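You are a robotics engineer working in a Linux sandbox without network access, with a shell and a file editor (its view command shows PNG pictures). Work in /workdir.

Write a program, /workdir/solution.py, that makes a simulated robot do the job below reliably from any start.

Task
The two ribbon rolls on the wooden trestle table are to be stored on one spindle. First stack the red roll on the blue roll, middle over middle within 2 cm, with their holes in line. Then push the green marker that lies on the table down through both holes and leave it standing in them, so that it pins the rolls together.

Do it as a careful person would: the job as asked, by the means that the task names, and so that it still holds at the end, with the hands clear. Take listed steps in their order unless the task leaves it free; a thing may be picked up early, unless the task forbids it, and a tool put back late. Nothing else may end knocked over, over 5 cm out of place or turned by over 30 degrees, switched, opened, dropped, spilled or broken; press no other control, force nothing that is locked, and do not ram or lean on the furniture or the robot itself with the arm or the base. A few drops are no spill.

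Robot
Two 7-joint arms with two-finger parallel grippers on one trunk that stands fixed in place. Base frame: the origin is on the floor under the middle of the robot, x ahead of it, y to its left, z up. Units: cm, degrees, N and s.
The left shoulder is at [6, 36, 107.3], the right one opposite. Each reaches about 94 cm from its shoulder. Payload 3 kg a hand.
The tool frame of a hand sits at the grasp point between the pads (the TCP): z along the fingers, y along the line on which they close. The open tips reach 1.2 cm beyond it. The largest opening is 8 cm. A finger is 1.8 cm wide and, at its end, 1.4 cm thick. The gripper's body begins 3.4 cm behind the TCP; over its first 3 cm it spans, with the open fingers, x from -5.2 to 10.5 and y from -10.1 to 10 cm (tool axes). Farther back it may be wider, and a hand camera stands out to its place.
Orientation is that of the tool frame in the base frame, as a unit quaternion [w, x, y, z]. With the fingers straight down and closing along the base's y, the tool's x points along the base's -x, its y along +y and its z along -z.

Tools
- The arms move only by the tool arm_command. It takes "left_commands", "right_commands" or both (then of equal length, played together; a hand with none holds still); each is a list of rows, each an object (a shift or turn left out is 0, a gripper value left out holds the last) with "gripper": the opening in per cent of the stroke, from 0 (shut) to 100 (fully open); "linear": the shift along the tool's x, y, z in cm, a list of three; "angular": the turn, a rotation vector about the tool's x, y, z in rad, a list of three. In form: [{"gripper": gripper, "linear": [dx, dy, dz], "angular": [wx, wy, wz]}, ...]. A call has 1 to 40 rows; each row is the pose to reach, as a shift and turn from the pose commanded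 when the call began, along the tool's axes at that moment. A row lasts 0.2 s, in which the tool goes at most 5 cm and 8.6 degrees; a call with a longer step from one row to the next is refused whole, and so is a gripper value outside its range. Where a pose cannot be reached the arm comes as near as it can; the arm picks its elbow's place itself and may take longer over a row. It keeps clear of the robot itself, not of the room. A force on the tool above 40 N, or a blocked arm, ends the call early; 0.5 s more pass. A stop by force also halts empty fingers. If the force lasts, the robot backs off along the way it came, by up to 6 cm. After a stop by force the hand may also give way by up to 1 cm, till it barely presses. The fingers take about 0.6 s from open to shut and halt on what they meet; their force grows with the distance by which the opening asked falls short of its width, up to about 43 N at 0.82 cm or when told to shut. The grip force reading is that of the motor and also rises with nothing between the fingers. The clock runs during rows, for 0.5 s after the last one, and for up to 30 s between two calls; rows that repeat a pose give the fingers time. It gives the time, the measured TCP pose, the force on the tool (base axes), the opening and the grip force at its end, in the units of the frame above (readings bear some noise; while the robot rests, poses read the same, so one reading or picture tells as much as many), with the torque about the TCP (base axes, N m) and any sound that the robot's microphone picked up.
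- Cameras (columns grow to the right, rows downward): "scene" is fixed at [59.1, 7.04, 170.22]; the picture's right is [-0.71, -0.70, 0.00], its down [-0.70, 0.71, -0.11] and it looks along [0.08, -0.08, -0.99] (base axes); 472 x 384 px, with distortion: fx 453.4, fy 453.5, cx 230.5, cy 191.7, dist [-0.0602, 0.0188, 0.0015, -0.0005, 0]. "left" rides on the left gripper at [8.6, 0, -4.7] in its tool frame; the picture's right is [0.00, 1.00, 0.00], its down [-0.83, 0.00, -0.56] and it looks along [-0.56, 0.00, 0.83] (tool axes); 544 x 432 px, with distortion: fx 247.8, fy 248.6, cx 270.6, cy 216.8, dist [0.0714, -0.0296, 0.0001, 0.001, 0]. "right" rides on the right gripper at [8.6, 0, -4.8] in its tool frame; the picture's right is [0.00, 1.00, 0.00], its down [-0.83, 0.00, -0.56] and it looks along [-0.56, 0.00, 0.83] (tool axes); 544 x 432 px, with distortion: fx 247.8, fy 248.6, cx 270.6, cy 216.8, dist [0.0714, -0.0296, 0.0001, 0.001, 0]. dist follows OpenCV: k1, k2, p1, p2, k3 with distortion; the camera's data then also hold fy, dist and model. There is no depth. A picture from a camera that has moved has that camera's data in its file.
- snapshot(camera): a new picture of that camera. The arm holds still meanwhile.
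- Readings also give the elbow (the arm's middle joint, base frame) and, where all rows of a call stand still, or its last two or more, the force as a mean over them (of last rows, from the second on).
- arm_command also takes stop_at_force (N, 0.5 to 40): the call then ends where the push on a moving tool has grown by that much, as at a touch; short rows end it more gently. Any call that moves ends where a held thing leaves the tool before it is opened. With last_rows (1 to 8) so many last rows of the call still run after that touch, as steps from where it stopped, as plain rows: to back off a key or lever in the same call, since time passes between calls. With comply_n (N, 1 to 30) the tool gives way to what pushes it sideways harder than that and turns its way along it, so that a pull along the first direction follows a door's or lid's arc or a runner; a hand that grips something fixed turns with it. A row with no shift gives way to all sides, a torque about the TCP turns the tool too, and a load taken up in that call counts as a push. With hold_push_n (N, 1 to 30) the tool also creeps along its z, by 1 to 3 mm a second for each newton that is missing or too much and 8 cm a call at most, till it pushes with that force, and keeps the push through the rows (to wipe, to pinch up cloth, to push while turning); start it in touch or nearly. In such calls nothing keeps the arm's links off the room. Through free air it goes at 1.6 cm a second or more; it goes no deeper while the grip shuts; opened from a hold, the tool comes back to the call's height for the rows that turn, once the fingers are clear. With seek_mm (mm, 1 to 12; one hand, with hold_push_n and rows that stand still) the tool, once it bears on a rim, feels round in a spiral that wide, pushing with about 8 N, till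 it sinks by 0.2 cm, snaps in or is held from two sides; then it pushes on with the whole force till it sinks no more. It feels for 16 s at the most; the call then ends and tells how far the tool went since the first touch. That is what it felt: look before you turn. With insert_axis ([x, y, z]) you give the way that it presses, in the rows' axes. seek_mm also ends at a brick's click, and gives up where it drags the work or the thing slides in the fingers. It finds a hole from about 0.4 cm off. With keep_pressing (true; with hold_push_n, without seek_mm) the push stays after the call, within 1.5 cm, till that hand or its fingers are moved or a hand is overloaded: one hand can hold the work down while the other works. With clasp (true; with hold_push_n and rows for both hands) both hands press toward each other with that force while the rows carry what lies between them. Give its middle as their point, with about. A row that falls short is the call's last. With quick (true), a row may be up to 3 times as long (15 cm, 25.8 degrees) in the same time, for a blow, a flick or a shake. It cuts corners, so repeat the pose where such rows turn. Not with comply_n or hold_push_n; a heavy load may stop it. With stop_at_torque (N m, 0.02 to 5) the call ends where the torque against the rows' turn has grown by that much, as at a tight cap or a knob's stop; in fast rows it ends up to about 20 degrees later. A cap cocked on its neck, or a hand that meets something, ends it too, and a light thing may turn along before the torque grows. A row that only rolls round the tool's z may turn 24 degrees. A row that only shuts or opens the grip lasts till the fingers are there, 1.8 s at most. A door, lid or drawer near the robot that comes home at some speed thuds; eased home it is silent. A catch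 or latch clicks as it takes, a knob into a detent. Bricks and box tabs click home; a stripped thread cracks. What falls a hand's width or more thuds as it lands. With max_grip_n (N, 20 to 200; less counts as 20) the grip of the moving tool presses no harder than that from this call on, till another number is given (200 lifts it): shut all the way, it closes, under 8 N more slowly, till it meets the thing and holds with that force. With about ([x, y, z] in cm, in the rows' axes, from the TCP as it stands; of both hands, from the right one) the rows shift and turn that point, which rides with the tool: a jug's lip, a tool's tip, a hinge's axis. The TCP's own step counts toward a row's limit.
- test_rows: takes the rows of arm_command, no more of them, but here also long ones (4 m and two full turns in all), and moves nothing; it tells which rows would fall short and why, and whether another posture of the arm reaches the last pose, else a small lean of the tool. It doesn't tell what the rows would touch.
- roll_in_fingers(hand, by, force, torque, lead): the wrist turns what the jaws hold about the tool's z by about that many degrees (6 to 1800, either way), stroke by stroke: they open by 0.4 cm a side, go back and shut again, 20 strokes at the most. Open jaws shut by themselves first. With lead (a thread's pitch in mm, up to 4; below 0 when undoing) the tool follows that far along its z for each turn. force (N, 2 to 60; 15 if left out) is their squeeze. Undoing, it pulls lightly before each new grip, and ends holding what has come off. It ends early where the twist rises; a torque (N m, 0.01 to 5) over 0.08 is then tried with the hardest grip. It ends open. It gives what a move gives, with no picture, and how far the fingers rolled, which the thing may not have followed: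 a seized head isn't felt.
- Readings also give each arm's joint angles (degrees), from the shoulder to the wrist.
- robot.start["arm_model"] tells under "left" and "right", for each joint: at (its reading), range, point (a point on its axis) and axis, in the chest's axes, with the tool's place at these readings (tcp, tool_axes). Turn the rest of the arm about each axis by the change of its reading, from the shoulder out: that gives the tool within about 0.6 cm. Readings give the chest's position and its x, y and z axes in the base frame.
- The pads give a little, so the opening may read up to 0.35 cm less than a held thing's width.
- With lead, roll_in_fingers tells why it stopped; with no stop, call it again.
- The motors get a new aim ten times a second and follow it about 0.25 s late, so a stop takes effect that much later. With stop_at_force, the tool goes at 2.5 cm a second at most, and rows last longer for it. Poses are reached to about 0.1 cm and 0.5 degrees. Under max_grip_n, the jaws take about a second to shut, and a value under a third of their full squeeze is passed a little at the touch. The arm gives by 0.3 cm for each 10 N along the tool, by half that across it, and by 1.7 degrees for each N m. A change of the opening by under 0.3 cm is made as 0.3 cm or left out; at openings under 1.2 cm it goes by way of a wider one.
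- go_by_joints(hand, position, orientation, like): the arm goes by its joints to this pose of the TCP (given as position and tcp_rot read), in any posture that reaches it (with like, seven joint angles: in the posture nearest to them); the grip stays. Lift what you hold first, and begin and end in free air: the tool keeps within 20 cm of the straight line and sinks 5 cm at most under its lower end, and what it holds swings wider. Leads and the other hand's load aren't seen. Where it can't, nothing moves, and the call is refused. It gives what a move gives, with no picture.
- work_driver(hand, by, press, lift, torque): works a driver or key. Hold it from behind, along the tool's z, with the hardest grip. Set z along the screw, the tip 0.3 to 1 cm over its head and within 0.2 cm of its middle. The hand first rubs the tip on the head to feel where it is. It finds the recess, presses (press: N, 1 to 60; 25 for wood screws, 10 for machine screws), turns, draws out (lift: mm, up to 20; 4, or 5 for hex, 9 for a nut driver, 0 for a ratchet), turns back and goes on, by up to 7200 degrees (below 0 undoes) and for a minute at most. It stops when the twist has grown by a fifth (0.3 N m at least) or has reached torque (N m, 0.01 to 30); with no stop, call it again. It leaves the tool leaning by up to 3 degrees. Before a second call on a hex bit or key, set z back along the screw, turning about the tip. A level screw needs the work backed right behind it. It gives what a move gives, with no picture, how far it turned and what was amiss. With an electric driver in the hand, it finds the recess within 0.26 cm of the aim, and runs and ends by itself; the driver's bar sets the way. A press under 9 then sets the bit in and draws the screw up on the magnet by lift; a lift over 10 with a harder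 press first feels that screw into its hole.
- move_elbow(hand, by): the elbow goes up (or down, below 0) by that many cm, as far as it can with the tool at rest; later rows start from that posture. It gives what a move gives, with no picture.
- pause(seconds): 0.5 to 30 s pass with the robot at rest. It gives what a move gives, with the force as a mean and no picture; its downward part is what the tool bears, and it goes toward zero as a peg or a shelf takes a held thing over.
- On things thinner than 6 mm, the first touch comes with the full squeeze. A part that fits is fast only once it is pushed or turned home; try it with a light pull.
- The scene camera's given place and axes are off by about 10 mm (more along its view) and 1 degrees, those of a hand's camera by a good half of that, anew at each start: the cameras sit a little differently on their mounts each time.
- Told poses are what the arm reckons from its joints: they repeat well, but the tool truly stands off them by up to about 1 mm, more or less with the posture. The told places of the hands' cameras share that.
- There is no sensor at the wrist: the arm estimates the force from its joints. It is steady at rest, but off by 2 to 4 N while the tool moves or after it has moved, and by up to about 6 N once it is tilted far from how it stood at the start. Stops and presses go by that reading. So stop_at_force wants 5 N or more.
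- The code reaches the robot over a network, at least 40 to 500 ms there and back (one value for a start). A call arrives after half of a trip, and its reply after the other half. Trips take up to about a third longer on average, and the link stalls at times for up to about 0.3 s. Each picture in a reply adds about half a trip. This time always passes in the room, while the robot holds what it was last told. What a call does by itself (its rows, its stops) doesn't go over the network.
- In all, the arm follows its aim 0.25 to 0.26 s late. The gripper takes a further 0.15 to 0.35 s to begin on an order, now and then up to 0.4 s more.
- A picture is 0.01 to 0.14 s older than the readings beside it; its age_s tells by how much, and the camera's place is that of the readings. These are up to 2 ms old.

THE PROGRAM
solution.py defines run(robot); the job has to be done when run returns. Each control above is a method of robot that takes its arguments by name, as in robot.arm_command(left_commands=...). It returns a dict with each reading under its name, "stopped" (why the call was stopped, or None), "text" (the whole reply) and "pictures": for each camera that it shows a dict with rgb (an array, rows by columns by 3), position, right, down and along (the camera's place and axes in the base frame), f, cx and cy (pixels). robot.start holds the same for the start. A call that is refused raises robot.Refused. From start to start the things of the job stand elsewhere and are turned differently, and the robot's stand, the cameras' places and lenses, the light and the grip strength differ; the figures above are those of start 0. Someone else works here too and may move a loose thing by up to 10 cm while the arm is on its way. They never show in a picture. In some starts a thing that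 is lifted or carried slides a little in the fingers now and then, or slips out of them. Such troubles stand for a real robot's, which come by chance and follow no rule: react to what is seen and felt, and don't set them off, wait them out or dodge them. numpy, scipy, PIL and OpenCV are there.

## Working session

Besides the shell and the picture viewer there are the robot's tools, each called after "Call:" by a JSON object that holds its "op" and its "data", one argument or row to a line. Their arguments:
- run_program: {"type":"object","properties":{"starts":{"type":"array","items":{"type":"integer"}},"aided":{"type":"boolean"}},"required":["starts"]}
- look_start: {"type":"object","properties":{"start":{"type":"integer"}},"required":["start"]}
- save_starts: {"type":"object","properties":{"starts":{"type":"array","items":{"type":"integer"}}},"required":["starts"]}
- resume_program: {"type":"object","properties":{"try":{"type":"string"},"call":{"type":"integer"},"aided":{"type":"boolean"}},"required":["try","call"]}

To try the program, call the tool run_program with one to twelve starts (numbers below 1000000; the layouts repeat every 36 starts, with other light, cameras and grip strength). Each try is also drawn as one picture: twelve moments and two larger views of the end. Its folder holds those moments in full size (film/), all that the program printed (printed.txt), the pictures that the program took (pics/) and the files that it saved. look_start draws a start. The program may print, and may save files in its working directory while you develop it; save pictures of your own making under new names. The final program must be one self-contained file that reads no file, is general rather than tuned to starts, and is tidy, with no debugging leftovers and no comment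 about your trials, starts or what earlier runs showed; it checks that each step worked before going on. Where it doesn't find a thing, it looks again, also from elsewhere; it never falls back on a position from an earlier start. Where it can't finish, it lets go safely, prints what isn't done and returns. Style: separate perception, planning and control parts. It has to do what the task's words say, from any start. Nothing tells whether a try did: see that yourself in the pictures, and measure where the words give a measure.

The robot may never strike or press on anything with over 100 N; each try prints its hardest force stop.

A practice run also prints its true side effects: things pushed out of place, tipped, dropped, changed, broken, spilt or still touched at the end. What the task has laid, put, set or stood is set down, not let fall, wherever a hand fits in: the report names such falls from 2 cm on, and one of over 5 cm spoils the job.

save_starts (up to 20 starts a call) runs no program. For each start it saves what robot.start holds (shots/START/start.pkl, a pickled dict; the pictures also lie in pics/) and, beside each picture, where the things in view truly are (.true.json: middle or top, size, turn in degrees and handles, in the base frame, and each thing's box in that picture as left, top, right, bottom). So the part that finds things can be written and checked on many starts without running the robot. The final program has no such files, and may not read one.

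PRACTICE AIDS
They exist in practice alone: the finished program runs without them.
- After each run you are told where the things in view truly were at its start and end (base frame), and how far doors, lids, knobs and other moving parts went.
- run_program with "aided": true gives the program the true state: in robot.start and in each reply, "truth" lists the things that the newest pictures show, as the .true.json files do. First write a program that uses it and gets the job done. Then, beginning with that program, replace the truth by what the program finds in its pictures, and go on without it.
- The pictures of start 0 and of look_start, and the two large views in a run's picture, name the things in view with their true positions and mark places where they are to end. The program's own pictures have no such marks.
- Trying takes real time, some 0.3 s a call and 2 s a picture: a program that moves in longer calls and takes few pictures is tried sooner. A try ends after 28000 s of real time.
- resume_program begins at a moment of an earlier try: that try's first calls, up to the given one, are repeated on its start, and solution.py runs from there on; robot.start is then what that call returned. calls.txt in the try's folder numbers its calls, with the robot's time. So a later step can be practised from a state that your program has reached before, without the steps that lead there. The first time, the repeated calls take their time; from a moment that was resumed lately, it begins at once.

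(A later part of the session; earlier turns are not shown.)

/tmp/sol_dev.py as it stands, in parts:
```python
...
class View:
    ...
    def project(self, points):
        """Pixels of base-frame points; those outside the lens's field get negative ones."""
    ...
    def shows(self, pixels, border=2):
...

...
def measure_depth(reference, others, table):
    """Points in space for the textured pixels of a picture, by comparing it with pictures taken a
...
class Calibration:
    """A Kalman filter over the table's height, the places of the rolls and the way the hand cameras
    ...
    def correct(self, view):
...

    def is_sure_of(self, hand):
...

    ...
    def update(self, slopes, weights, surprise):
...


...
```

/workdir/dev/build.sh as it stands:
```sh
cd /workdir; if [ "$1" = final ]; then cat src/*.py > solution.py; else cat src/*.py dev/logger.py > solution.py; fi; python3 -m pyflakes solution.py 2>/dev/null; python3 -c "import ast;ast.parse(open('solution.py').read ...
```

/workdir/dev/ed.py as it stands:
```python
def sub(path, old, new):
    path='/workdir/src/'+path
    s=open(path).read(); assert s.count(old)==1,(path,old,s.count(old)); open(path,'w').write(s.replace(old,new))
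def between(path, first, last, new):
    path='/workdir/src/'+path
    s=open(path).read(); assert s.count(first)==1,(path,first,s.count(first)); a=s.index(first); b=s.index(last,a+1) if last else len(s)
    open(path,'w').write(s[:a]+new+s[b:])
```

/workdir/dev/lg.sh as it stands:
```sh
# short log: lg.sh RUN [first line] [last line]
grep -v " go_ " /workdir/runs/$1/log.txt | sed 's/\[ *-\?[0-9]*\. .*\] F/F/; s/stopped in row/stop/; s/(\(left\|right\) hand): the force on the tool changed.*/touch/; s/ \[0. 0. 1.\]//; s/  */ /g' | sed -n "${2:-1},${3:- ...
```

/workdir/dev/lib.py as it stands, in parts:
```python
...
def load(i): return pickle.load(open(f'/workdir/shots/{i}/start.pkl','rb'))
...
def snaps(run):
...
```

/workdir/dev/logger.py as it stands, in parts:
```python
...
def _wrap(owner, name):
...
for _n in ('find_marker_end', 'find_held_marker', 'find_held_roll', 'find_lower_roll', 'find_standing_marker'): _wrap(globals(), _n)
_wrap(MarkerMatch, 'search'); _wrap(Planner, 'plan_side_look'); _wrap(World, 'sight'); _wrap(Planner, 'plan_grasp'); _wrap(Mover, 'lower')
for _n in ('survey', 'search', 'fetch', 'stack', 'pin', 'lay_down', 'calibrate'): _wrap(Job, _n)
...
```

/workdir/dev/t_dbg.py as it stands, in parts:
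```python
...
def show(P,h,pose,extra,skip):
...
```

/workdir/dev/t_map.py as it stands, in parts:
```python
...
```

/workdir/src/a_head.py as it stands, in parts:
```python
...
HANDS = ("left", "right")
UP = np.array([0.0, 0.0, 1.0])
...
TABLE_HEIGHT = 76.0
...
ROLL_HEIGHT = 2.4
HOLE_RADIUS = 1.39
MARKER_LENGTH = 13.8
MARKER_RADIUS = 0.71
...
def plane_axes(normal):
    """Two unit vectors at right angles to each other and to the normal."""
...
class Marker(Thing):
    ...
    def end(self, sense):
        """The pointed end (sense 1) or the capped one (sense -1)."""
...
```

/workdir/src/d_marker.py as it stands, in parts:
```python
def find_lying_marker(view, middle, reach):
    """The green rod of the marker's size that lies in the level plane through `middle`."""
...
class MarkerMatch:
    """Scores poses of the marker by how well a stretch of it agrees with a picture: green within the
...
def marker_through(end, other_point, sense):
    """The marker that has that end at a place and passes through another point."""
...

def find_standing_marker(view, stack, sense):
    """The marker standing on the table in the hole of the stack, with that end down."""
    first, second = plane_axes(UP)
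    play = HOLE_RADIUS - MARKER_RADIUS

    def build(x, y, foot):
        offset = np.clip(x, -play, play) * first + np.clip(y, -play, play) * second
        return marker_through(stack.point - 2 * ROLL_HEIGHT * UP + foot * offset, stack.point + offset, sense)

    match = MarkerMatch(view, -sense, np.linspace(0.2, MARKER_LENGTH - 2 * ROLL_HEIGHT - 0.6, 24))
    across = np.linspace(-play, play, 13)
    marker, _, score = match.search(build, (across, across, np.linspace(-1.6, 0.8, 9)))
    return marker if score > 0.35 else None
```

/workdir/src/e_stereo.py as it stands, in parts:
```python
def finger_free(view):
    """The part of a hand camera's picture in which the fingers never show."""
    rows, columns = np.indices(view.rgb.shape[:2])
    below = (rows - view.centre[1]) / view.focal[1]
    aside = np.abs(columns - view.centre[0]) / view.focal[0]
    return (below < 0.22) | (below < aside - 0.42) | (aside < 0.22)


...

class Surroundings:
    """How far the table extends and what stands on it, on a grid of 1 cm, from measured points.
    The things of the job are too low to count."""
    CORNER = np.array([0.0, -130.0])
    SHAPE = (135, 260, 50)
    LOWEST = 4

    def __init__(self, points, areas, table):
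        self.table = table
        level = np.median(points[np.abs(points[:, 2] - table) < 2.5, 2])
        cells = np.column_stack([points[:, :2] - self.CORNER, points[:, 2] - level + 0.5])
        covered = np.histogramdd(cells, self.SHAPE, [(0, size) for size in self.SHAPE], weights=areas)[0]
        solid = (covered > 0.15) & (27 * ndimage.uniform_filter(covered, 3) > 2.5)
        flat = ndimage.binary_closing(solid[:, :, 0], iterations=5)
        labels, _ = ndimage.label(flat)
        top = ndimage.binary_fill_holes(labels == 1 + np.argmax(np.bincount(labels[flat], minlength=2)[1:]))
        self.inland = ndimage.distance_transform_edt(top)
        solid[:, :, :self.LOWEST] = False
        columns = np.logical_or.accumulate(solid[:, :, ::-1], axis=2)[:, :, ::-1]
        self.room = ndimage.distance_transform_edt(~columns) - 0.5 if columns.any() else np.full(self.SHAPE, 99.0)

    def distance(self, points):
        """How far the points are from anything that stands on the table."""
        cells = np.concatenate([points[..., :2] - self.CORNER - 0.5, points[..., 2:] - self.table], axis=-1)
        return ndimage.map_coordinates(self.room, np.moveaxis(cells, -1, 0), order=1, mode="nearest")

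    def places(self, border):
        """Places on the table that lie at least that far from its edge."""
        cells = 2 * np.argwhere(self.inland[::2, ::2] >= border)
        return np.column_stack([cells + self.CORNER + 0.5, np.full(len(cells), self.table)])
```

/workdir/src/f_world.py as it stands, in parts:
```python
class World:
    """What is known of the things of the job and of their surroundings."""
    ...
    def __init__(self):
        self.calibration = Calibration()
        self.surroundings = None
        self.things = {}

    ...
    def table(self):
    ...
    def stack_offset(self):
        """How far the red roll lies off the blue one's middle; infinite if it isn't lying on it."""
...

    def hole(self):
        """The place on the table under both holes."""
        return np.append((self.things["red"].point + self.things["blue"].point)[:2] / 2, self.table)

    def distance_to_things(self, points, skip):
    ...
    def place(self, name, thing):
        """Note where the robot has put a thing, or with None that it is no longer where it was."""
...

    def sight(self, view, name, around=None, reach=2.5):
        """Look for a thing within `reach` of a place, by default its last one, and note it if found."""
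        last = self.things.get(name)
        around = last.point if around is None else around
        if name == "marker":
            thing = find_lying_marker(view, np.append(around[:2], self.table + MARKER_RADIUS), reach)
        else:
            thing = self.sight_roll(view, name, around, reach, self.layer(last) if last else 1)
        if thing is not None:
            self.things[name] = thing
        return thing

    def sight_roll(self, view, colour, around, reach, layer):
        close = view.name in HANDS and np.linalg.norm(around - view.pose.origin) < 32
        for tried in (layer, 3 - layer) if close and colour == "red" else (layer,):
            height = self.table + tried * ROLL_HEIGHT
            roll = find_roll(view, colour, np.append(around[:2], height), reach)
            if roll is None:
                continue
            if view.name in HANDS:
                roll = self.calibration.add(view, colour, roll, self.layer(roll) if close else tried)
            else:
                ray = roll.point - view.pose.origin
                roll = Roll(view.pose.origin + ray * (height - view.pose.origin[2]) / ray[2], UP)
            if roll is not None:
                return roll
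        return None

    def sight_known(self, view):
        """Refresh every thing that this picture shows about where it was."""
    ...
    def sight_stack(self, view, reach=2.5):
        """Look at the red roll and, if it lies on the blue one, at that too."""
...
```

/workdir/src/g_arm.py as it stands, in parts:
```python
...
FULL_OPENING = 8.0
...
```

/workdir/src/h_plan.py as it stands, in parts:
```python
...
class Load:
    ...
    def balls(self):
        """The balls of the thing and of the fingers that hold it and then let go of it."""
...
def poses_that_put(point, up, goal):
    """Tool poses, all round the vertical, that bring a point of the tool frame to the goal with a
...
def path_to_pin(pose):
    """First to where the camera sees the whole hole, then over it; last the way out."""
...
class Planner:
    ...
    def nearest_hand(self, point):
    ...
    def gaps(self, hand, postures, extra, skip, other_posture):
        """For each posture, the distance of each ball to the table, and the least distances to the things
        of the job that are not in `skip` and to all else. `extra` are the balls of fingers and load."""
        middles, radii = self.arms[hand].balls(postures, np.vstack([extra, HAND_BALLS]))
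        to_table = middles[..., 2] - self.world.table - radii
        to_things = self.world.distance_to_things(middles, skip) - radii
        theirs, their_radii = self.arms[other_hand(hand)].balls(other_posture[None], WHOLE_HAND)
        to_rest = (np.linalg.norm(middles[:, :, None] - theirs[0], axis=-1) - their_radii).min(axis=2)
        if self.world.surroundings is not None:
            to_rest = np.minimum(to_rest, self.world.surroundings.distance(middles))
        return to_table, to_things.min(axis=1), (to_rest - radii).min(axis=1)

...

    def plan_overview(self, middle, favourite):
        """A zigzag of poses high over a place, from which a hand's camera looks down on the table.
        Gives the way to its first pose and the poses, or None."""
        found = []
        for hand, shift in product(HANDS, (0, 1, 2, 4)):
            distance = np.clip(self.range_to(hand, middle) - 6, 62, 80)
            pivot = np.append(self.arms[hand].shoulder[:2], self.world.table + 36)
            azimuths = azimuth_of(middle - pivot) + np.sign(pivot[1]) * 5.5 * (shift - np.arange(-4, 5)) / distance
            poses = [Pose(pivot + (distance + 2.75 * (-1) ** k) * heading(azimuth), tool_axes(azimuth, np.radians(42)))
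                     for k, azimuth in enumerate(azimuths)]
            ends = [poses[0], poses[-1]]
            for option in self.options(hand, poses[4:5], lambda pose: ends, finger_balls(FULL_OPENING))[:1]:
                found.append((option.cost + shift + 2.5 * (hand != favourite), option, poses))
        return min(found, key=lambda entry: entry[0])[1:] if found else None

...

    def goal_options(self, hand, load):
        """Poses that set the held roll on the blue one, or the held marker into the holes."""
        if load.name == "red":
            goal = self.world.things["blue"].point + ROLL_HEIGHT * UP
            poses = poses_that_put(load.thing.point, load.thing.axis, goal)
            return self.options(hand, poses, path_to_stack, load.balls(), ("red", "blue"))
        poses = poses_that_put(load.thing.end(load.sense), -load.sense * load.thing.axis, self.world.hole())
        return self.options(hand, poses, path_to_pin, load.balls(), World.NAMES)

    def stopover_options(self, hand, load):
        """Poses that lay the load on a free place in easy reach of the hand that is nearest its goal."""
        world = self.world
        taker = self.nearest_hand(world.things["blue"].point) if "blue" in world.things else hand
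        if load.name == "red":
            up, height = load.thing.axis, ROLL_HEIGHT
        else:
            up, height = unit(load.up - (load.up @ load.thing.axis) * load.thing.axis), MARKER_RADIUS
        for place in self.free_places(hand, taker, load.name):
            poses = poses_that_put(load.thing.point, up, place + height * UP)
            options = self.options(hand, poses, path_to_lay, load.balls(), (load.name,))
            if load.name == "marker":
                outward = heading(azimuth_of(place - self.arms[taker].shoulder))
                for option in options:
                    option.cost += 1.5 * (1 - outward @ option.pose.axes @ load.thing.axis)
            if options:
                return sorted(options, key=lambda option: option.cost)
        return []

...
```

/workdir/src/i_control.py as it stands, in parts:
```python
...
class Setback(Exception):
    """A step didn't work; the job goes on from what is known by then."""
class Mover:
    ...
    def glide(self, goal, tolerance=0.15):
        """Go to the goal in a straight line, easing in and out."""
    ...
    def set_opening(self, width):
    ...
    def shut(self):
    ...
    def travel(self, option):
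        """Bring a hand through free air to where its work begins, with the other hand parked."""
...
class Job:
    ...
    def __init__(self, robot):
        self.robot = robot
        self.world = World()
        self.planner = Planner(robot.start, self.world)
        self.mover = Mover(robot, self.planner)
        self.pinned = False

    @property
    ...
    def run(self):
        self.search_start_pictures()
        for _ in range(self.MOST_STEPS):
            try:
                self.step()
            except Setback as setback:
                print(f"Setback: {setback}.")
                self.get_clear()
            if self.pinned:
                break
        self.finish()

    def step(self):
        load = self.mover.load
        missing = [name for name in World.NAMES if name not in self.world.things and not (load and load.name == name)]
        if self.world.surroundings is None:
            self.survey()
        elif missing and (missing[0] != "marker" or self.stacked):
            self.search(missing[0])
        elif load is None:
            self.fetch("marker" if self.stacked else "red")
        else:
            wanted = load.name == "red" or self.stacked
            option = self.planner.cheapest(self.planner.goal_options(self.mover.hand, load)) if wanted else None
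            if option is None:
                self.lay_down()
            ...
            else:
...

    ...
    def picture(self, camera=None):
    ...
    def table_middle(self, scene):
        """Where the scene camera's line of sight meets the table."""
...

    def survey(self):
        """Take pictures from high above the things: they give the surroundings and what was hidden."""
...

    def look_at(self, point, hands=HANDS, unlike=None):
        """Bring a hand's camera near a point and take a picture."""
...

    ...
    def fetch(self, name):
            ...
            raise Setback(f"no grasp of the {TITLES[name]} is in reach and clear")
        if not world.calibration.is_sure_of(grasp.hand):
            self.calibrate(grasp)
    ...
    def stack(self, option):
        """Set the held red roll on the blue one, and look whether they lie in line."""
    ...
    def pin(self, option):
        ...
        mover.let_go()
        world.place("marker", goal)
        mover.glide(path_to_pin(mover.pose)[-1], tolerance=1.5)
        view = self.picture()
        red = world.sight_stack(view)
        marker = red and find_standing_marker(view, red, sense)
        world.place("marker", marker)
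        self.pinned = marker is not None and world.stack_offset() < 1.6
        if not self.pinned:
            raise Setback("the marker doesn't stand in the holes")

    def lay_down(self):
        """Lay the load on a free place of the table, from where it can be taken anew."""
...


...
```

```bash
cd /workdir; sh dev/lg.sh 006_start9 | awk '/survey/{f=1} f' | head -100 | grep -v "^[0-9]* arm.* w [0-9.]* $"; echo; sh dev/lg.sh 006_start25 | awk '/plan_grasp marker/{f=1} f' | tail -36
```

```text
 survey -> None [10.1s]
 plan_grasp red left -> Option(left [85.64 13.77 77.99] z[ 0.35 0.35 -0.87] q[ 24. 62. -7. 56. -26. 53. -100.] c0.4) 
28 snap left [([85.8, 13.8, 77.2], 137.0, 0), ([61.8, -18.5, 77.2], 141.0, 0), ([76.0, -17.3, 76.7], -122.0, 0)]
 sight left blue -> Roll([ 61.78 -18.5 78.37]) 
 sight left marker -> Marker([ 76.02 -17.3 76.68] [-0.84 0.54 -0. ]) 
 calibrate Option(left [85.64 13.77 77.99] z[ 0.35 0.35 -0.87] q[ 24. 62. -7. 56. -26. 53. -100.] c0.4) -> None 
32 snap left [([85.8, 13.8, 77.2], 137.0, 0), ([61.8, -18.5, 77.2], 141.0, 0), ([76.0, -17.3, 76.7], -122.0, 0)]
 sight left red -> Roll([85.77 13.87 78.38]) 
34 snap left [([85.8, 13.8, 77.2], 137.0, 0), ([61.8, -18.5, 77.2], 141.0, 0), ([76.0, -17.3, 76.7], -122.0, 0)]
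 sight left red -> Roll([85.77 13.87 78.38]) 
 lower -> None 
38 snap left [([85.8, 13.9, 77.2], 137.0, 0), ([61.8, -18.5, 77.2], 141.0, 0), ([76.0, -17.3, 76.7], -122.0, 0)]
 find_held_roll Roll([85.79 13.84 78.38] [-0. 0. 1.]) -> Roll([85.71 13.86 78.4 ] [-0. -0.01 1. ]) 
 fetch red -> None 
43 snap left [([54.8, -18.5, 81.3], 94.0, 1), ([61.8, -18.5, 77.2], 141.0, 0), ([76.0, -17.3, 76.7], -122.0, 0)]
 sight left blue -> Roll([ 61.77 -18.49 78.38]) 
 find_held_roll Roll([ 54.78 -18.42 82.56] [-0. -0. 1.]) -> Roll([ 54.78 -18.44 82.54] [ 0.01 -0.01 1. ]) 
45 snap left [([61.9, -18.6, 80.8], 94.0, 1), ([61.8, -18.5, 77.2], 141.0, 0), ([76.0, -17.3, 76.7], -122.0, 0)]
 find_held_roll Roll([ 61.79 -18.56 82.04] [0.01 0. 1. ]) -> Roll([ 61.76 -18.59 82.01] [-0. 0.01 1. ]) 
46 arm l 84.3 [61.72, -18.57, 80.46] F [-1.3, 0.7, -0.2] w 6.73 stop 11 touch
 lower -> 0.01 
50 snap left [([61.8, -18.6, 79.6], 94.0, 0), ([61.8, -18.5, 77.2], 141.0, 0), ([76.0, -17.3, 76.7], -122.0, 0)]
 sight left red -> Roll([ 61.78 -18.54 80.77]) 
 find_lower_roll Roll([ 61.78 -18.54 80.77]) -> Roll([ 61.84 -18.51 78.37] [0. 0. 1.]) 
 stack Option(left [ 61.73 -18.57 80.39] z[ 0.49 -0.01 -0.87] q[ 62. 46. -14. 95. -33. 25. -98.] c0.3) -> None 
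 plan_grasp marker left -> Option(left [ 74.68 -16.43 77.57] z[ 0.46 -0.29 -0.84] q[ 38. 61. -1. 64. -4. 22. -171.] c0.3) 
54 snap left [([61.8, -18.6, 79.6], 94.0, 0), ([61.8, -18.5, 77.2], 141.0, 0), ([76.0, -17.3, 76.7], -122.0, 0)]
 sight left marker -> Marker([ 75.88 -17.22 76.68] [-0.84 0.54 0. ]) 
56 snap left [([61.8, -18.6, 79.6], 94.0, 0), ([61.8, -18.5, 77.2], 141.0, 0), ([76.0, -17.3, 76.7], -122.0, 0)]
 sight left marker -> Marker([ 75.89 -17.23 76.68] [-0.84 0.53 0. ]) 
57 arm l 104.8 [74.49, -16.38, 77.48] F [-2.3, 1.2, 1.0] w 4.61 stop 19 touch
 lower -> -0.09 
61 snap left [([61.8, -18.6, 79.6], 94.0, 0), ([61.8, -18.5, 77.2], 141.0, 0), ([76.0, -17.3, 76.7], -122.0, 0)]
 search -> Marker([ 75.69 -17.12 76.82] [-0.84 0.53 -0.1 ]) [ 0.08 0. -0.89] 0.86 
 find_marker_end Marker([ 75.89 -17.24 76.68] [-0.85 0.53 -0. ]) -1 -> [ 81.79 -20.96 76.68] -0.89 
 fetch marker -> None 
67 snap left [([61.8, -18.6, 79.6], 94.0, 0), ([61.8, -18.5, 77.2], 141.0, 0), ([64.3, -14.2, 91.2], -30.0, 90)]
 sight left red -> Roll([ 61.75 -18.59 80.77]) 
 find_lower_roll Roll([ 61.75 -18.59 80.77]) -> None 
 search -> Marker([ 64.29 -14.2 91.26] [-0. -0. 1.]) [-0.07 0. 0. ] 0.87 
 find_marker_end Marker([ 64.29 -14.2 91.2 ] [-0. -0. 1.]) -1 -> [ 64.31 -14.18 84.36] 0.00 
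69 snap left [([61.8, -18.6, 79.6], 94.0, 0), ([61.8, -18.5, 77.2], 141.0, 0), ([61.8, -18.6, 88.9], -30.0, 90)]
 search -> Marker([ 61.81 -18.58 88.91] [0.01 0. 1. ]) [-0.01 -0.08 0. ] 0.88 
 find_marker_end Marker([ 61.82 -18.58 88.9 ] [-0. 0.01 1. ]) -1 -> [ 61.76 -18.59 82.01] 0.00 
70 arm l 126.5 [62.23, -17.81, 84.58] F [-1.2, -1.5, 0.6] w 1.51 stop 26 touch
 lower -> 0.07 
73 snap left [([61.8, -18.6, 79.6], 94.0, 0), ([61.8, -18.5, 77.2], 141.0, 0), ([61.9, -18.5, 82.9], -30.0, 90)]
 sight left red -> None 
 !! pin the marker doesn't stand in the holes
75 snap left [([61.8, -18.6, 79.6], 94.0, 0), ([61.8, -18.5, 77.2], 141.0, 0), ([61.9, -18.5, 82.9], -30.0, 90)]
 sight left marker 30 -> None 
76 snap scene [([61.8, -18.6, 79.6], 94.0, 0), ([61.8, -18.5, 77.2], 141.0, 0), ([61.9, -18.5, 82.9], -30.0, 90)]
 sight scene marker 50 -> None 
81 snap scene [([61.8, -18.6, 79.6], 94.0, 0), ([61.8, -18.5, 77.2], 141.0, 0), ([61.9, -18.5, 82.9], -30.0, 90)]
 sight scene marker 50 -> None 
82 snap left [([61.8, -18.6, 79.6], 94.0, 0), ([61.8, -18.5, 77.2], 141.0, 0), ([61.9, -18.5, 82.9], -30.0, 90)]
 sight left marker 50 -> None 
83 snap right [([61.8, -18.6, 79.6], 94.0, 0), ([61.8, -18.5, 77.2], 141.0, 0), ([61.9, -18.5, 82.9], -30.0, 90)]
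 sight right marker 50 -> Marker([ 69.15 -13.55 76.68] [ 0.83 0.56 -0. ]) 
 search marker -> None 
 plan_grasp marker left -> Option(right [ 70.48 -12.65 77.56] z[-0.32 -0.44 -0.84] q[ 26. 61. -3. 50. -13. 98. -28.] c1.0) 
86 snap right [([61.8, -18.6, 79.6], 94.0, 0), ([61.8, -18.5, 77.2], 141.0, 0), ([61.9, -18.5, 82.9], -30.0, 90)]
 sight right blue -> None 
 sight right red -> Roll([ 61.79 -18.54 80.79]) 
 sight right marker -> None 
 calibrate Option(right [ 70.48 -12.65 77.56] z[-0.32 -0.44 -0.84] q[ 26. 61. -3. 50. -13. 98. -28.] c1.0) -> None 
90 snap right [([61.8, -18.6, 79.6], 94.0, 0), ([61.8, -18.5, 77.2], 141.0, 0), ([61.9, -18.5, 82.9], -30.0, 90)]
 sight right marker -> None 
 sight right marker -> None 
 !! fetch the marker is not where it was
92 snap right [([61.8, -18.6, 79.6], 94.0, 0), ([61.8, -18.5, 77.2], 141.0, 0), ([61.9, -18.5, 82.9], -30.0, 90)]
 sight right marker 30 -> None 
93 snap scene [([61.8, -18.6, 79.6], 94.0, 0), ([61.8, -18.5, 77.2], 141.0, 0), ([61.9, -18.5, 82.9], -30.0, 90)]
 sight scene marker 50 -> None 
97 snap scene [([61.8, -18.6, 79.6], 94.0, 0), ([61.8, -18.5, 77.2], 141.0, 0), ([61.9, -18.5, 82.9], -30.0, 90)]
 sight scene marker 50 -> None 
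98 snap left [([61.8, -18.6, 79.6], 94.0, 0), ([61.8, -18.5, 77.2], 141.0, 0), ([61.9, -18.5, 82.9], -30.0, 90)]
 sight left marker 50 -> None 
99 snap right [([61.8, -18.6, 79.6], 94.0, 0), ([61.8, -18.5, 77.2], 141.0, 0), ([61.9, -18.5, 82.9], -30.0, 90)]
 sight right marker 50 -> None 

64 arm l 98.0 [84.74, 3.03, 87.49] F [0.5, -2.6, -0.1] w 4.6 
65 snap left [([74.1, 5.1, 79.6], 130.0, 0), ([74.1, 5.1, 77.2], 100.0, 0), ([85.0, 1.4, 76.7], -171.0, 0)]
 sight left marker -> Marker([85.1 1.37 76.66] [-0.16 0.99 -0. ]) 
66 arm l 100.0 [84.82, 2.95, 80.74] F [-0.4, -0.3, 0.7] w 4.6 
67 snap left [([74.1, 5.1, 79.6], 130.0, 0), ([74.1, 5.1, 77.2], 100.0, 0), ([85.0, 1.4, 76.7], -171.0, 0)]
 sight left marker -> Marker([85.1 1.35 76.66] [-0.16 0.99 -0. ]) 
68 arm l 104.6 [84.91, 3.0, 77.56] F [-0.5, -0.2, 0.3] w 4.6 stop 18 touch
 lower -> 0.02 
69 arm l 105.7 [84.89, 2.89, 77.66] F [0.3, 0.2, -0.5] w 4.6 
70 arm l 107.5 [84.92, 2.89, 77.84] F [-0.6, 0.7, 2.3] w 1.52 
71 arm l 108.4 [84.92, 2.89, 77.84] F [-0.5, 1.0, 2.3] w 1.52 
72 snap left [([74.1, 5.1, 79.6], 130.0, 0), ([74.1, 5.1, 77.2], 100.0, 0), ([86.4, 1.6, 76.7], -131.0, 0)]
 search -> Marker([86.21 1.78 76.82] [-0.75 0.65 -0.1 ]) [ 0.51 -0.41 -0.89] 0.89 
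 find_marker_end Marker([86.02 1.86 76.66] [-0.73 0.68 -0. ]) -1 -> [91.7 -2.91 76.66] -0.89 
73 arm l 110.2 [84.91, 2.92, 81.84] F [-1.1, -0.8, -1.1] w 1.52 
 fetch marker -> None 
76 snap left [([74.1, 5.1, 79.6], 130.0, 0), ([74.1, 5.1, 77.2], 100.0, 0), ([75.3, 10.1, 91.3], -14.0, 90)]
 sight left red -> Roll([74.11 5.1 80.81]) 
 find_lower_roll Roll([74.11 5.1 80.81]) -> None 
 search -> Marker([75.29 10.1 91.5 ] [-0.02 -0.05 1. ]) [ 0. 0.03 -0.56] 0.90 
 find_marker_end Marker([75.26 10. 91.29] [-0. 0. 1.]) -1 -> [75.29 9.97 84.39] -0.56 
77 arm l 116.3 [74.44, 6.22, 90.81] F [0.2, -0.1, -1.8] w 1.52 
78 snap left [([74.1, 5.1, 79.6], 130.0, 0), ([74.1, 5.1, 77.2], 100.0, 0), ([74.2, 5.2, 88.8], -14.0, 90)]
 search -> Marker([74.19 5.15 88.95] [-0.02 -0.04 1. ]) [ 0.01 0.03 -0.44] 0.90 
 find_marker_end Marker([74.16 5.07 88.79] [-0. 0. 1.]) -1 -> [74.21 5.04 81.87] -0.44 
79 arm l 122.7 [74.4, 6.29, 84.9] F [0.3, -1.3, -1.7] w 1.52 stop 26 touch
 lower -> -0.04 
80 arm l 124.4 [74.4, 6.29, 84.91] F [0.4, -1.4, -1.8] w 4.6 
81 arm l 126.5 [75.86, 13.67, 89.83] F [0.2, -1.6, -2.0] w 4.6 
82 snap left [([74.1, 5.1, 79.6], 130.0, 0), ([74.1, 5.1, 77.2], 100.0, 0), ([74.1, 5.2, 82.9], -14.0, 89)]
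 sight left red -> Roll([74.1 5.1 80.8]) 
 find_lower_roll Roll([74.1 5.1 80.8]) -> Roll([74.15 5.13 78.4 ] [0. 0. 1.]) 
 search -> Marker([74.1 5.07 82.9 ] [-0. -0.01 1. ]) [ 0.01 0. -1.93] 0.94 
 find_standing_marker Roll([74.1 5.1 80.8]) -1 -> Marker([74.1 5.07 82.9 ] [-0. -0.01 1. ]) 
 pin Option(left [74.39 6.26 84.93] z[-0.17 -0.82 -0.55] q[ -2. 49. 14. 76. 50. 71. -120.] c0.4) -> None 
calib 76.00376851809779 [ 0.11 0.06 -0.39 -0. -0.01 -0. -0.12 0.29 -0.71 -0.01 -0. 0. ]
```

View /workdir/runs/006_start25/film.png

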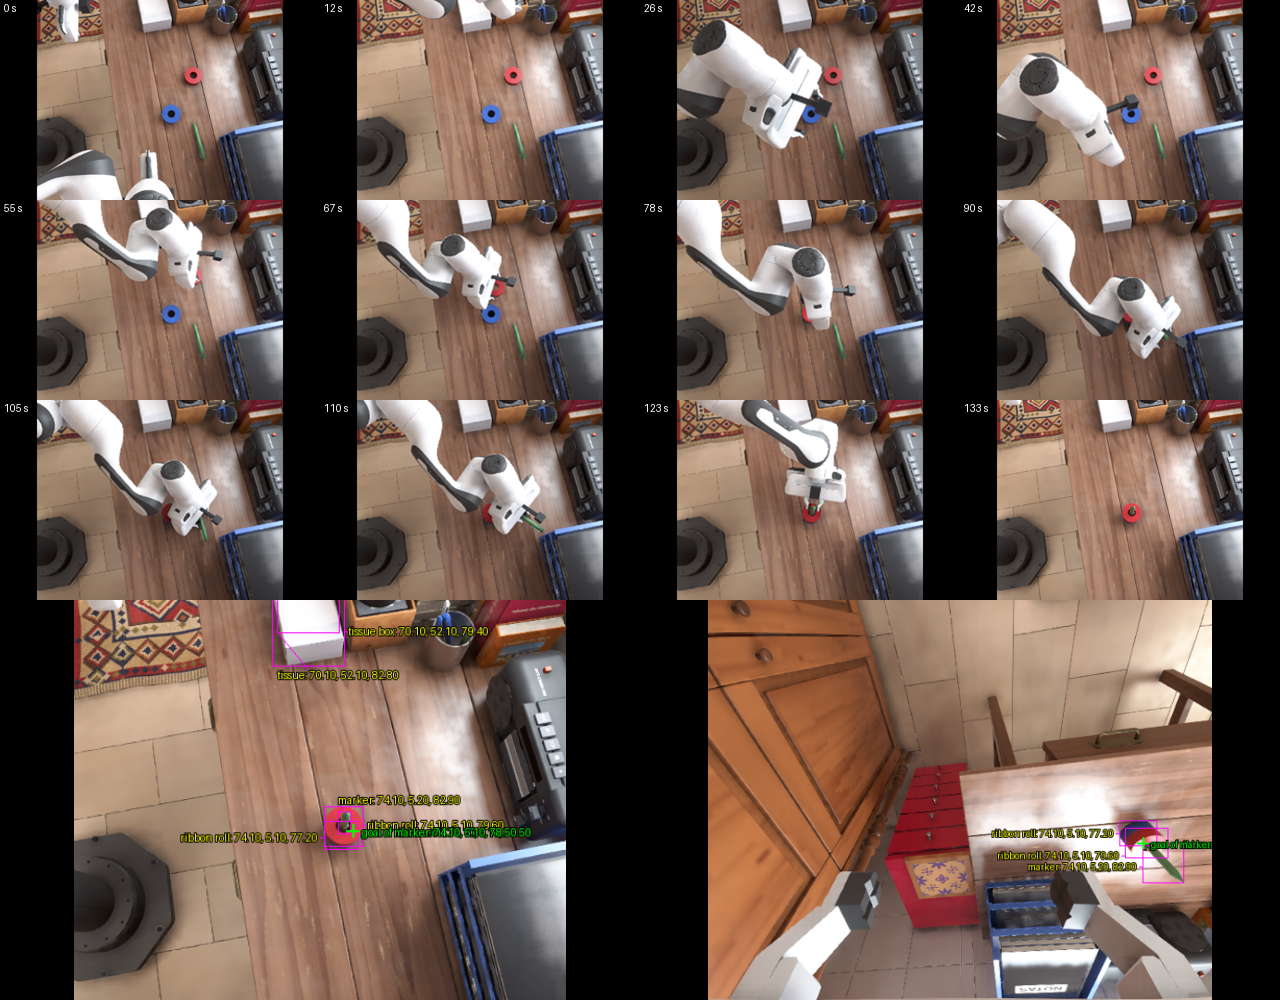

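```bash
cd /workdir/dev && cat > show.py <<'E'
"""show.py cols scale run:n run:n ... -> t.png"""
from lib import *
import sys
ims=[]; cache={}
for a in sys.argv[3:]:
    run,ns=a.split(':'); S=cache.setdefault(run,snaps(run))
    for n in ns.split(','):
        s=[s for s in S if s['n']==int(n)][0]
        im=np.zeros((432,544,3),np.uint8); p=np.asarray(s['pic']['rgb'])[:432,:544,::-1]; im[:p.shape[0],:p.shape[1]]=p
        ims.append(cv2.putText(im,f'{run}:{n}',(4,16),0,0.55,(0,255,255),1))
cols=int(sys.argv[1]); sc=float(sys.argv[2])
while len(ims)%cols: ims.append(ims[0]*0)
cv2.imwrite('/workdir/dev/t.png',cv2.resize(np.vstack([np.hstack(ims[i:i+cols]) for i in range(0,len(ims),cols)]),None,fx=sc,fy=sc,interpolation=cv2.INTER_AREA))
E
python3 t_map.py 006_start1 006_start9 006_start25; cp t.png m.png; python3 show.py 4 0.7 006_start9:28,43,45,69,73,83,86 006_start25:82
```

```text
(no output)
```

View /workdir/dev/t.png

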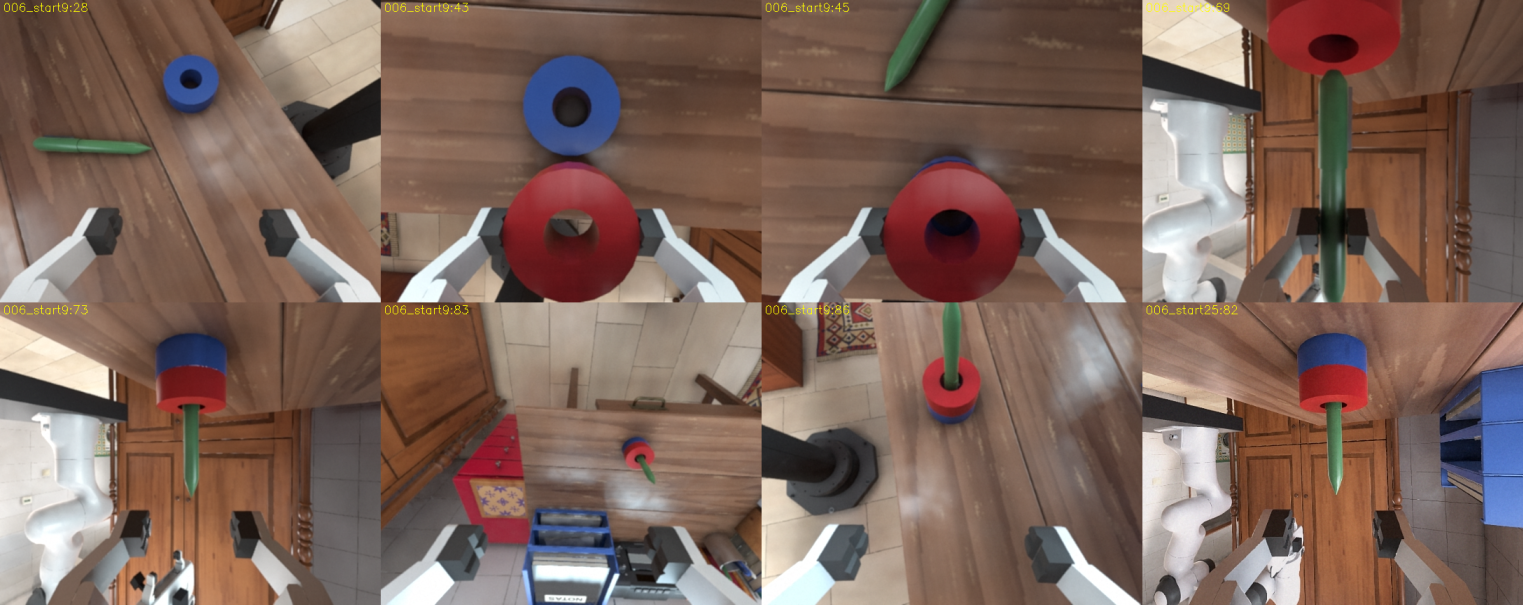

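View /workdir/dev/m.png

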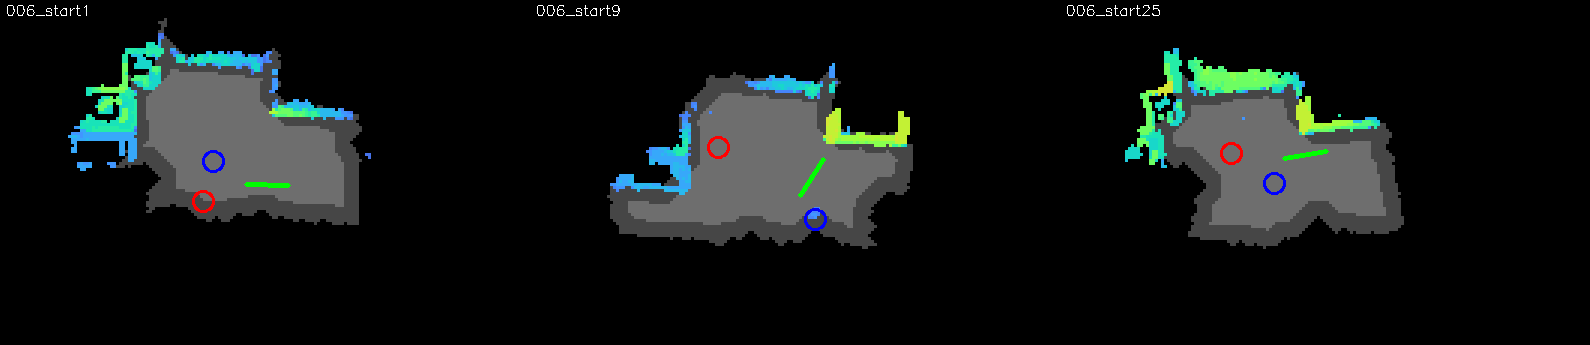

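```bash
cd /workdir/dev && cat > t_stereo.py <<'E'
from lib import *
import sys
run=sys.argv[1]; S=snaps(run)[:9]; c=Calibration(); c.state=S[-1]['calib']
V=[c.correct(s['view']) for s in S]; ims=[]
for k in map(int,sys.argv[2:]):
    p,a=measure_depth(V[k],(V[k-1],V[k+1]),76)
    im=V[k].rgb[:,:,::-1].astype(np.uint8).copy(); d=im//3; px=V[k].project(p).round().astype(int); ok=V[k].shows(px,0)
    d[px[ok,1],px[ok,0]]=cv2.applyColorMap(np.clip((p[ok,2]-72)*8,0,255).astype(np.uint8)[:,None],cv2.COLORMAP_TURBO)[:,0]
    ims.append(np.vstack([im,d]))
cv2.imwrite('t.png',np.hstack(ims))
E
python3 t_stereo.py 006_start9 1 2 5
```

```text
(no output)
```

View /workdir/dev/t.png

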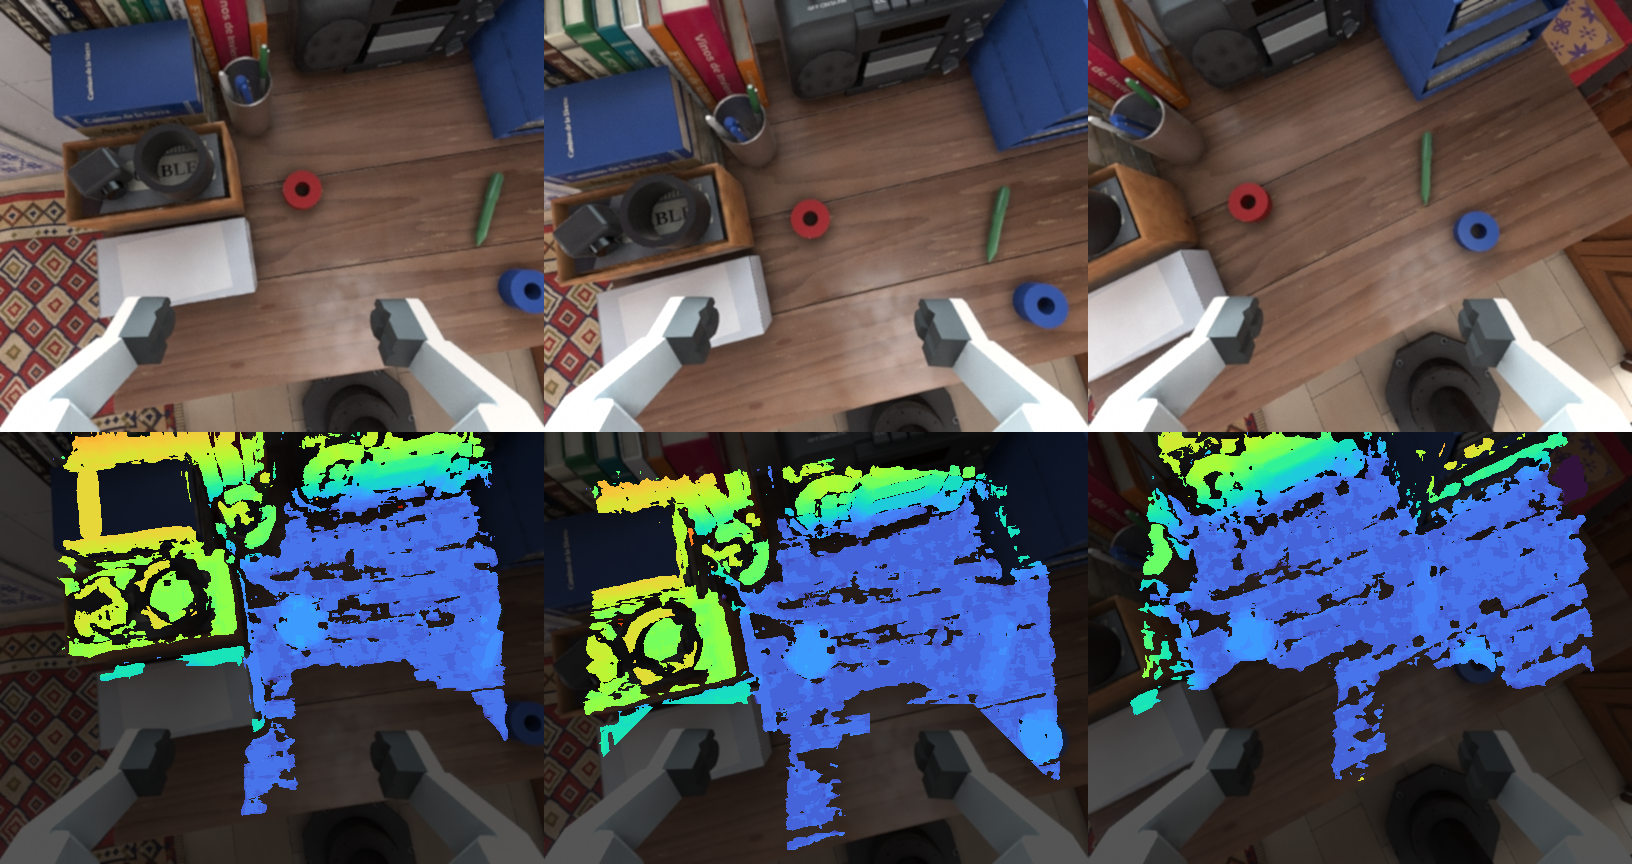

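```bash
cd /workdir && python3 - <<'E'
import sys; sys.path.insert(0,'dev')
from ed import *
e='e_stereo.py'
sub(e,'''"""The part of a hand camera's picture in which the fingers never show."""''','''"""The part of a hand camera's picture in which the fingers don't show while they are nearly shut."""''')
sub(e,'return (below < 0.22) | (below < aside - 0.42) | (aside < 0.22)','return (below < 0.23) | (aside > 0.19 + 0.52 * below)')
between(e,'class Surroundings',None,'''class Surroundings:
    """How far the table extends and what stands on it, on a grid of 1 cm, from measured points."""
    CORNER = np.array([0.0, -130.0])
    SHAPE = (135, 260, 50)
    LOWEST = 4

    def __init__(self):
        self.covered = np.zeros(self.SHAPE, np.float32)
        self.room = np.full(self.SHAPE, 99.0, np.float32)
        self.inland = np.zeros(self.SHAPE[:2])
        self.bare = np.zeros(self.SHAPE[:2], bool)
        self.table = TABLE_HEIGHT

    def add(self, points, areas, table):
        """Take in the points of one survey."""
        on_table = np.abs(points[:, 2] - table) < 2.5
        level = np.median(points[on_table, 2]) if on_table.any() else table
        cells = np.column_stack([points[:, :2] - self.CORNER, points[:, 2] - level + 0.5])
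        covered = np.histogramdd(cells, self.SHAPE, [(0, size) for size in self.SHAPE], weights=areas)[0]
        self.table, self.covered = table, np.maximum(self.covered, covered)
        solid = (self.covered > 0.15) & (27 * ndimage.uniform_filter(self.covered, 3) > 2.5)
        self.find_top(solid[:, :, 0])
        solid[:, :, :self.LOWEST] = False
        if solid.any():
            columns = np.logical_or.accumulate(solid[:, :, ::-1], axis=2)[:, :, ::-1]
            self.room = ndimage.distance_transform_edt(~columns) - 0.5

    def find_top(self, level):
        labels, count = ndimage.label(ndimage.binary_closing(level, iterations=4))
        if count:
            self.bare = ndimage.binary_fill_holes(labels == 1 + np.argmax(np.bincount(labels.ravel())[1:]))
            hull = cv2.convexHull(np.argwhere(self.bare)[:, ::-1].astype(np.int32))
            self.inland = ndimage.distance_transform_edt(cv2.fillConvexPoly(np.zeros(level.shape, np.uint8), hull, 1))

    def distance(self, points):
        """How far the points are from anything that stands on the table."""
        cells = np.concatenate([points[..., :2] - self.CORNER - 0.5, points[..., 2:] - self.table], axis=-1)
        return ndimage.map_coordinates(self.room, np.moveaxis(cells, -1, 0), order=1, mode="nearest")

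    def distance_to_edge(self, point):
        """How far inside the table's edge a point lies; zero if it isn't over the table."""
        return float(ndimage.map_coordinates(self.inland, (point[:2] - self.CORNER - 0.5)[:, None], order=1)[0])

    def places(self, border):
        """Places where the table was seen, at least that far from its edge."""
        cells = 2 * np.argwhere((self.bare & (self.inland >= border))[::2, ::2])
        return np.column_stack([cells + self.CORNER + 0.5, np.full(len(cells), self.table)])


''')
w='f_world.py'
sub(w,'self.surroundings = None','self.surroundings = Surroundings()')
sub(w,'''    def sight(self''','''    def add_survey(self, views):
        """Measure the surroundings in a row of pictures, leaving out the things of the job."""
        views = [self.calibration.correct(view) for view in views]
        clouds = [measure_depth(view, (before, after), self.table)
                  for before, view, after in zip(views, views[1:], views[2:])]
        points, areas = map(np.concatenate, zip(*clouds))
        other = (self.distance_to_things(points - 1.5 * UP, ()) > 1.5) | (points[:, 2] < self.table + 1)
        self.surroundings.add(points[other], areas[other], self.table)

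    def sight(self''')
sub(w,'''            thing = find_lying_marker(view, np.append(around[:2], self.table + MARKER_RADIUS), reach)
''','''            thing = self.sight_marker(view, around, reach)
''')
sub(w,'''    def sight_roll(self''','''    def sight_marker(self, view, around, reach):
        if view.name in HANDS and self.stack_offset() < np.inf:
            standing = find_standing_marker(view, self.things["red"])
            if standing is not None:
                return standing
        return find_lying_marker(view, np.append(around[:2], self.table + MARKER_RADIUS), reach)

    def sight_roll(self''')
sub(w,'''    def hole(self):''','''    def is_pinned(self):
        """Whether the marker stands in the holes of both rolls."""
        marker = self.things.get("marker")
        if marker is None or self.stack_offset() > 1.6 or abs(marker.axis[2]) < 0.85:
            return False
        return all(marker.distance(self.things[colour].point) < HOLE_RADIUS - MARKER_RADIUS for colour in ("red", "blue"))

    def hole(self):''')
between('d_marker.py','def find_standing_marker',None,'''def find_standing_marker(view, stack):
    """The marker standing on the table in the hole of the stack, with either end down."""
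    first, second = plane_axes(UP)
    play = HOLE_RADIUS - MARKER_RADIUS
    ticks = np.linspace(-play, play, 11), np.linspace(-play, play, 11), np.linspace(-1.6, 0.8, 7)

    def search(down):
        def build(x, y, foot):
            offset = np.clip(x, -play, play) * first + np.clip(y, -play, play) * second
            return marker_through(stack.point - 2 * ROLL_HEIGHT * UP + foot * offset, stack.point + offset, down)

        stretch = np.linspace(0.2, MARKER_LENGTH - 2 * ROLL_HEIGHT - 0.3, 24)
        return MarkerMatch(view, -down, stretch).search(build, ticks)

    marker, _, score = max(search(1), search(-1), key=lambda found: found[2])
    return marker if score > 0.6 else None


''')
p='h_plan.py'
sub(p,'''        if self.world.surroundings is not None:
            to_rest = np.minimum(to_rest, self.world.surroundings.distance(middles))
''','''        to_rest = np.minimum(to_rest, self.world.surroundings.distance(middles))
''')
between(p,'    def goal_options','    def stopover_options','''    def goal_options(self, hand, load):
        """Poses that set the held roll on the blue one, or the held marker into the holes. It costs
        more to come from over the table's edge."""
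        world = self.world
        if load.name == "red":
            poses = poses_that_put(load.thing.point, load.thing.axis, world.things["blue"].point + ROLL_HEIGHT * UP)
            path, skip = path_to_stack, ("red", "blue")
        else:
            poses = poses_that_put(load.thing.end(load.sense), -load.sense * load.thing.axis, world.hole())
            path, skip = path_to_pin, World.NAMES
        options = self.options(hand, poses, path, load.balls(), skip)
        for option in options:
            option.cost += 0.1 * max(7 - world.surroundings.distance_to_edge(path(option.pose)[0].origin), 0) ** 2
        return sorted(options, key=lambda option: option.cost)

''')
c='i_control.py'
sub(c,'        self.pinned = False\n','        self.surveyors = set()\n')
sub(c,'''            if self.pinned:
                break''','''            if self.world.is_pinned():
                break''')
sub(c,'''        if self.world.surroundings is None:
            self.survey()''','''        if not self.surveyors:
            self.survey()''')
sub(c,'''        if self.pinned:
            print''','''        if self.world.is_pinned():
            print''')
between(c,'    def survey(self)','    def look_at','''    def survey(self, hands=HANDS):
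        """Take pictures from high above the things: they give the surroundings and what was hidden."""
        world, mover = self.world, self.mover
        middle = self.table_middle(world.view(self.robot.start, "scene"))
        points = np.array([thing.point for thing in world.things.values()] or [middle])
        favourite = self.planner.nearest_hand(world.things["red"].point if "red" in world.things else middle)
        plan = self.planner.plan_overview(hands, favourite, (points.min(axis=0) + points.max(axis=0)) / 2)
        if plan is None:
            self.surveyors.update(hands)
            raise Setback("the hand doesn't get above the table")
        first, poses = plan
        mover.travel(first)
        mover.set_opening(1.5)
        views = []
        for pose in poses:
            if views:
                mover.glide(pose, tolerance=4.0)
            views.append(self.picture())
            world.sight_known(views[-1])
            for name in set(World.NAMES) - set(world.things):
                world.sight(views[-1], name, middle, 45)
        world.add_survey(views)
        self.surveyors.add(first.hand)
        mover.set_opening(FULL_OPENING)

''')
sub(p,'def plan_overview(self, middle, favourite)','def plan_overview(self, hands, favourite, middle)')
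sub(p,'product(HANDS, (0, 1, 2, 4))','product(hands, (0, 1, 2, 4, 6))')
sub(c,'''        if not world.calibration.is_sure_of(grasp.hand):''','''        if grasp.hand not in self.surveyors:
            self.survey((grasp.hand,))
            return
        if not world.calibration.is_sure_of(grasp.hand):''')
between(c,'''        world.place("marker", goal)''','    def lay_down','''        mover.glide(path_to_pin(mover.pose)[-1], tolerance=1.5)
        view = self.picture()
        world.sight_stack(view)
        world.sight(view, "marker", goal.point, 14)
        if not world.is_pinned():
            raise Setback("the marker isn't seen standing in the holes")

''')
s=open('dev/logger.py').read()
s=s.replace("_wrap(MarkerMatch, 'search'); ","_wrap(MarkerMatch, 'search'); ")
open('dev/logger.py','w').write(s)
E
sh dev/build.sh
```

```text
(no output)
```

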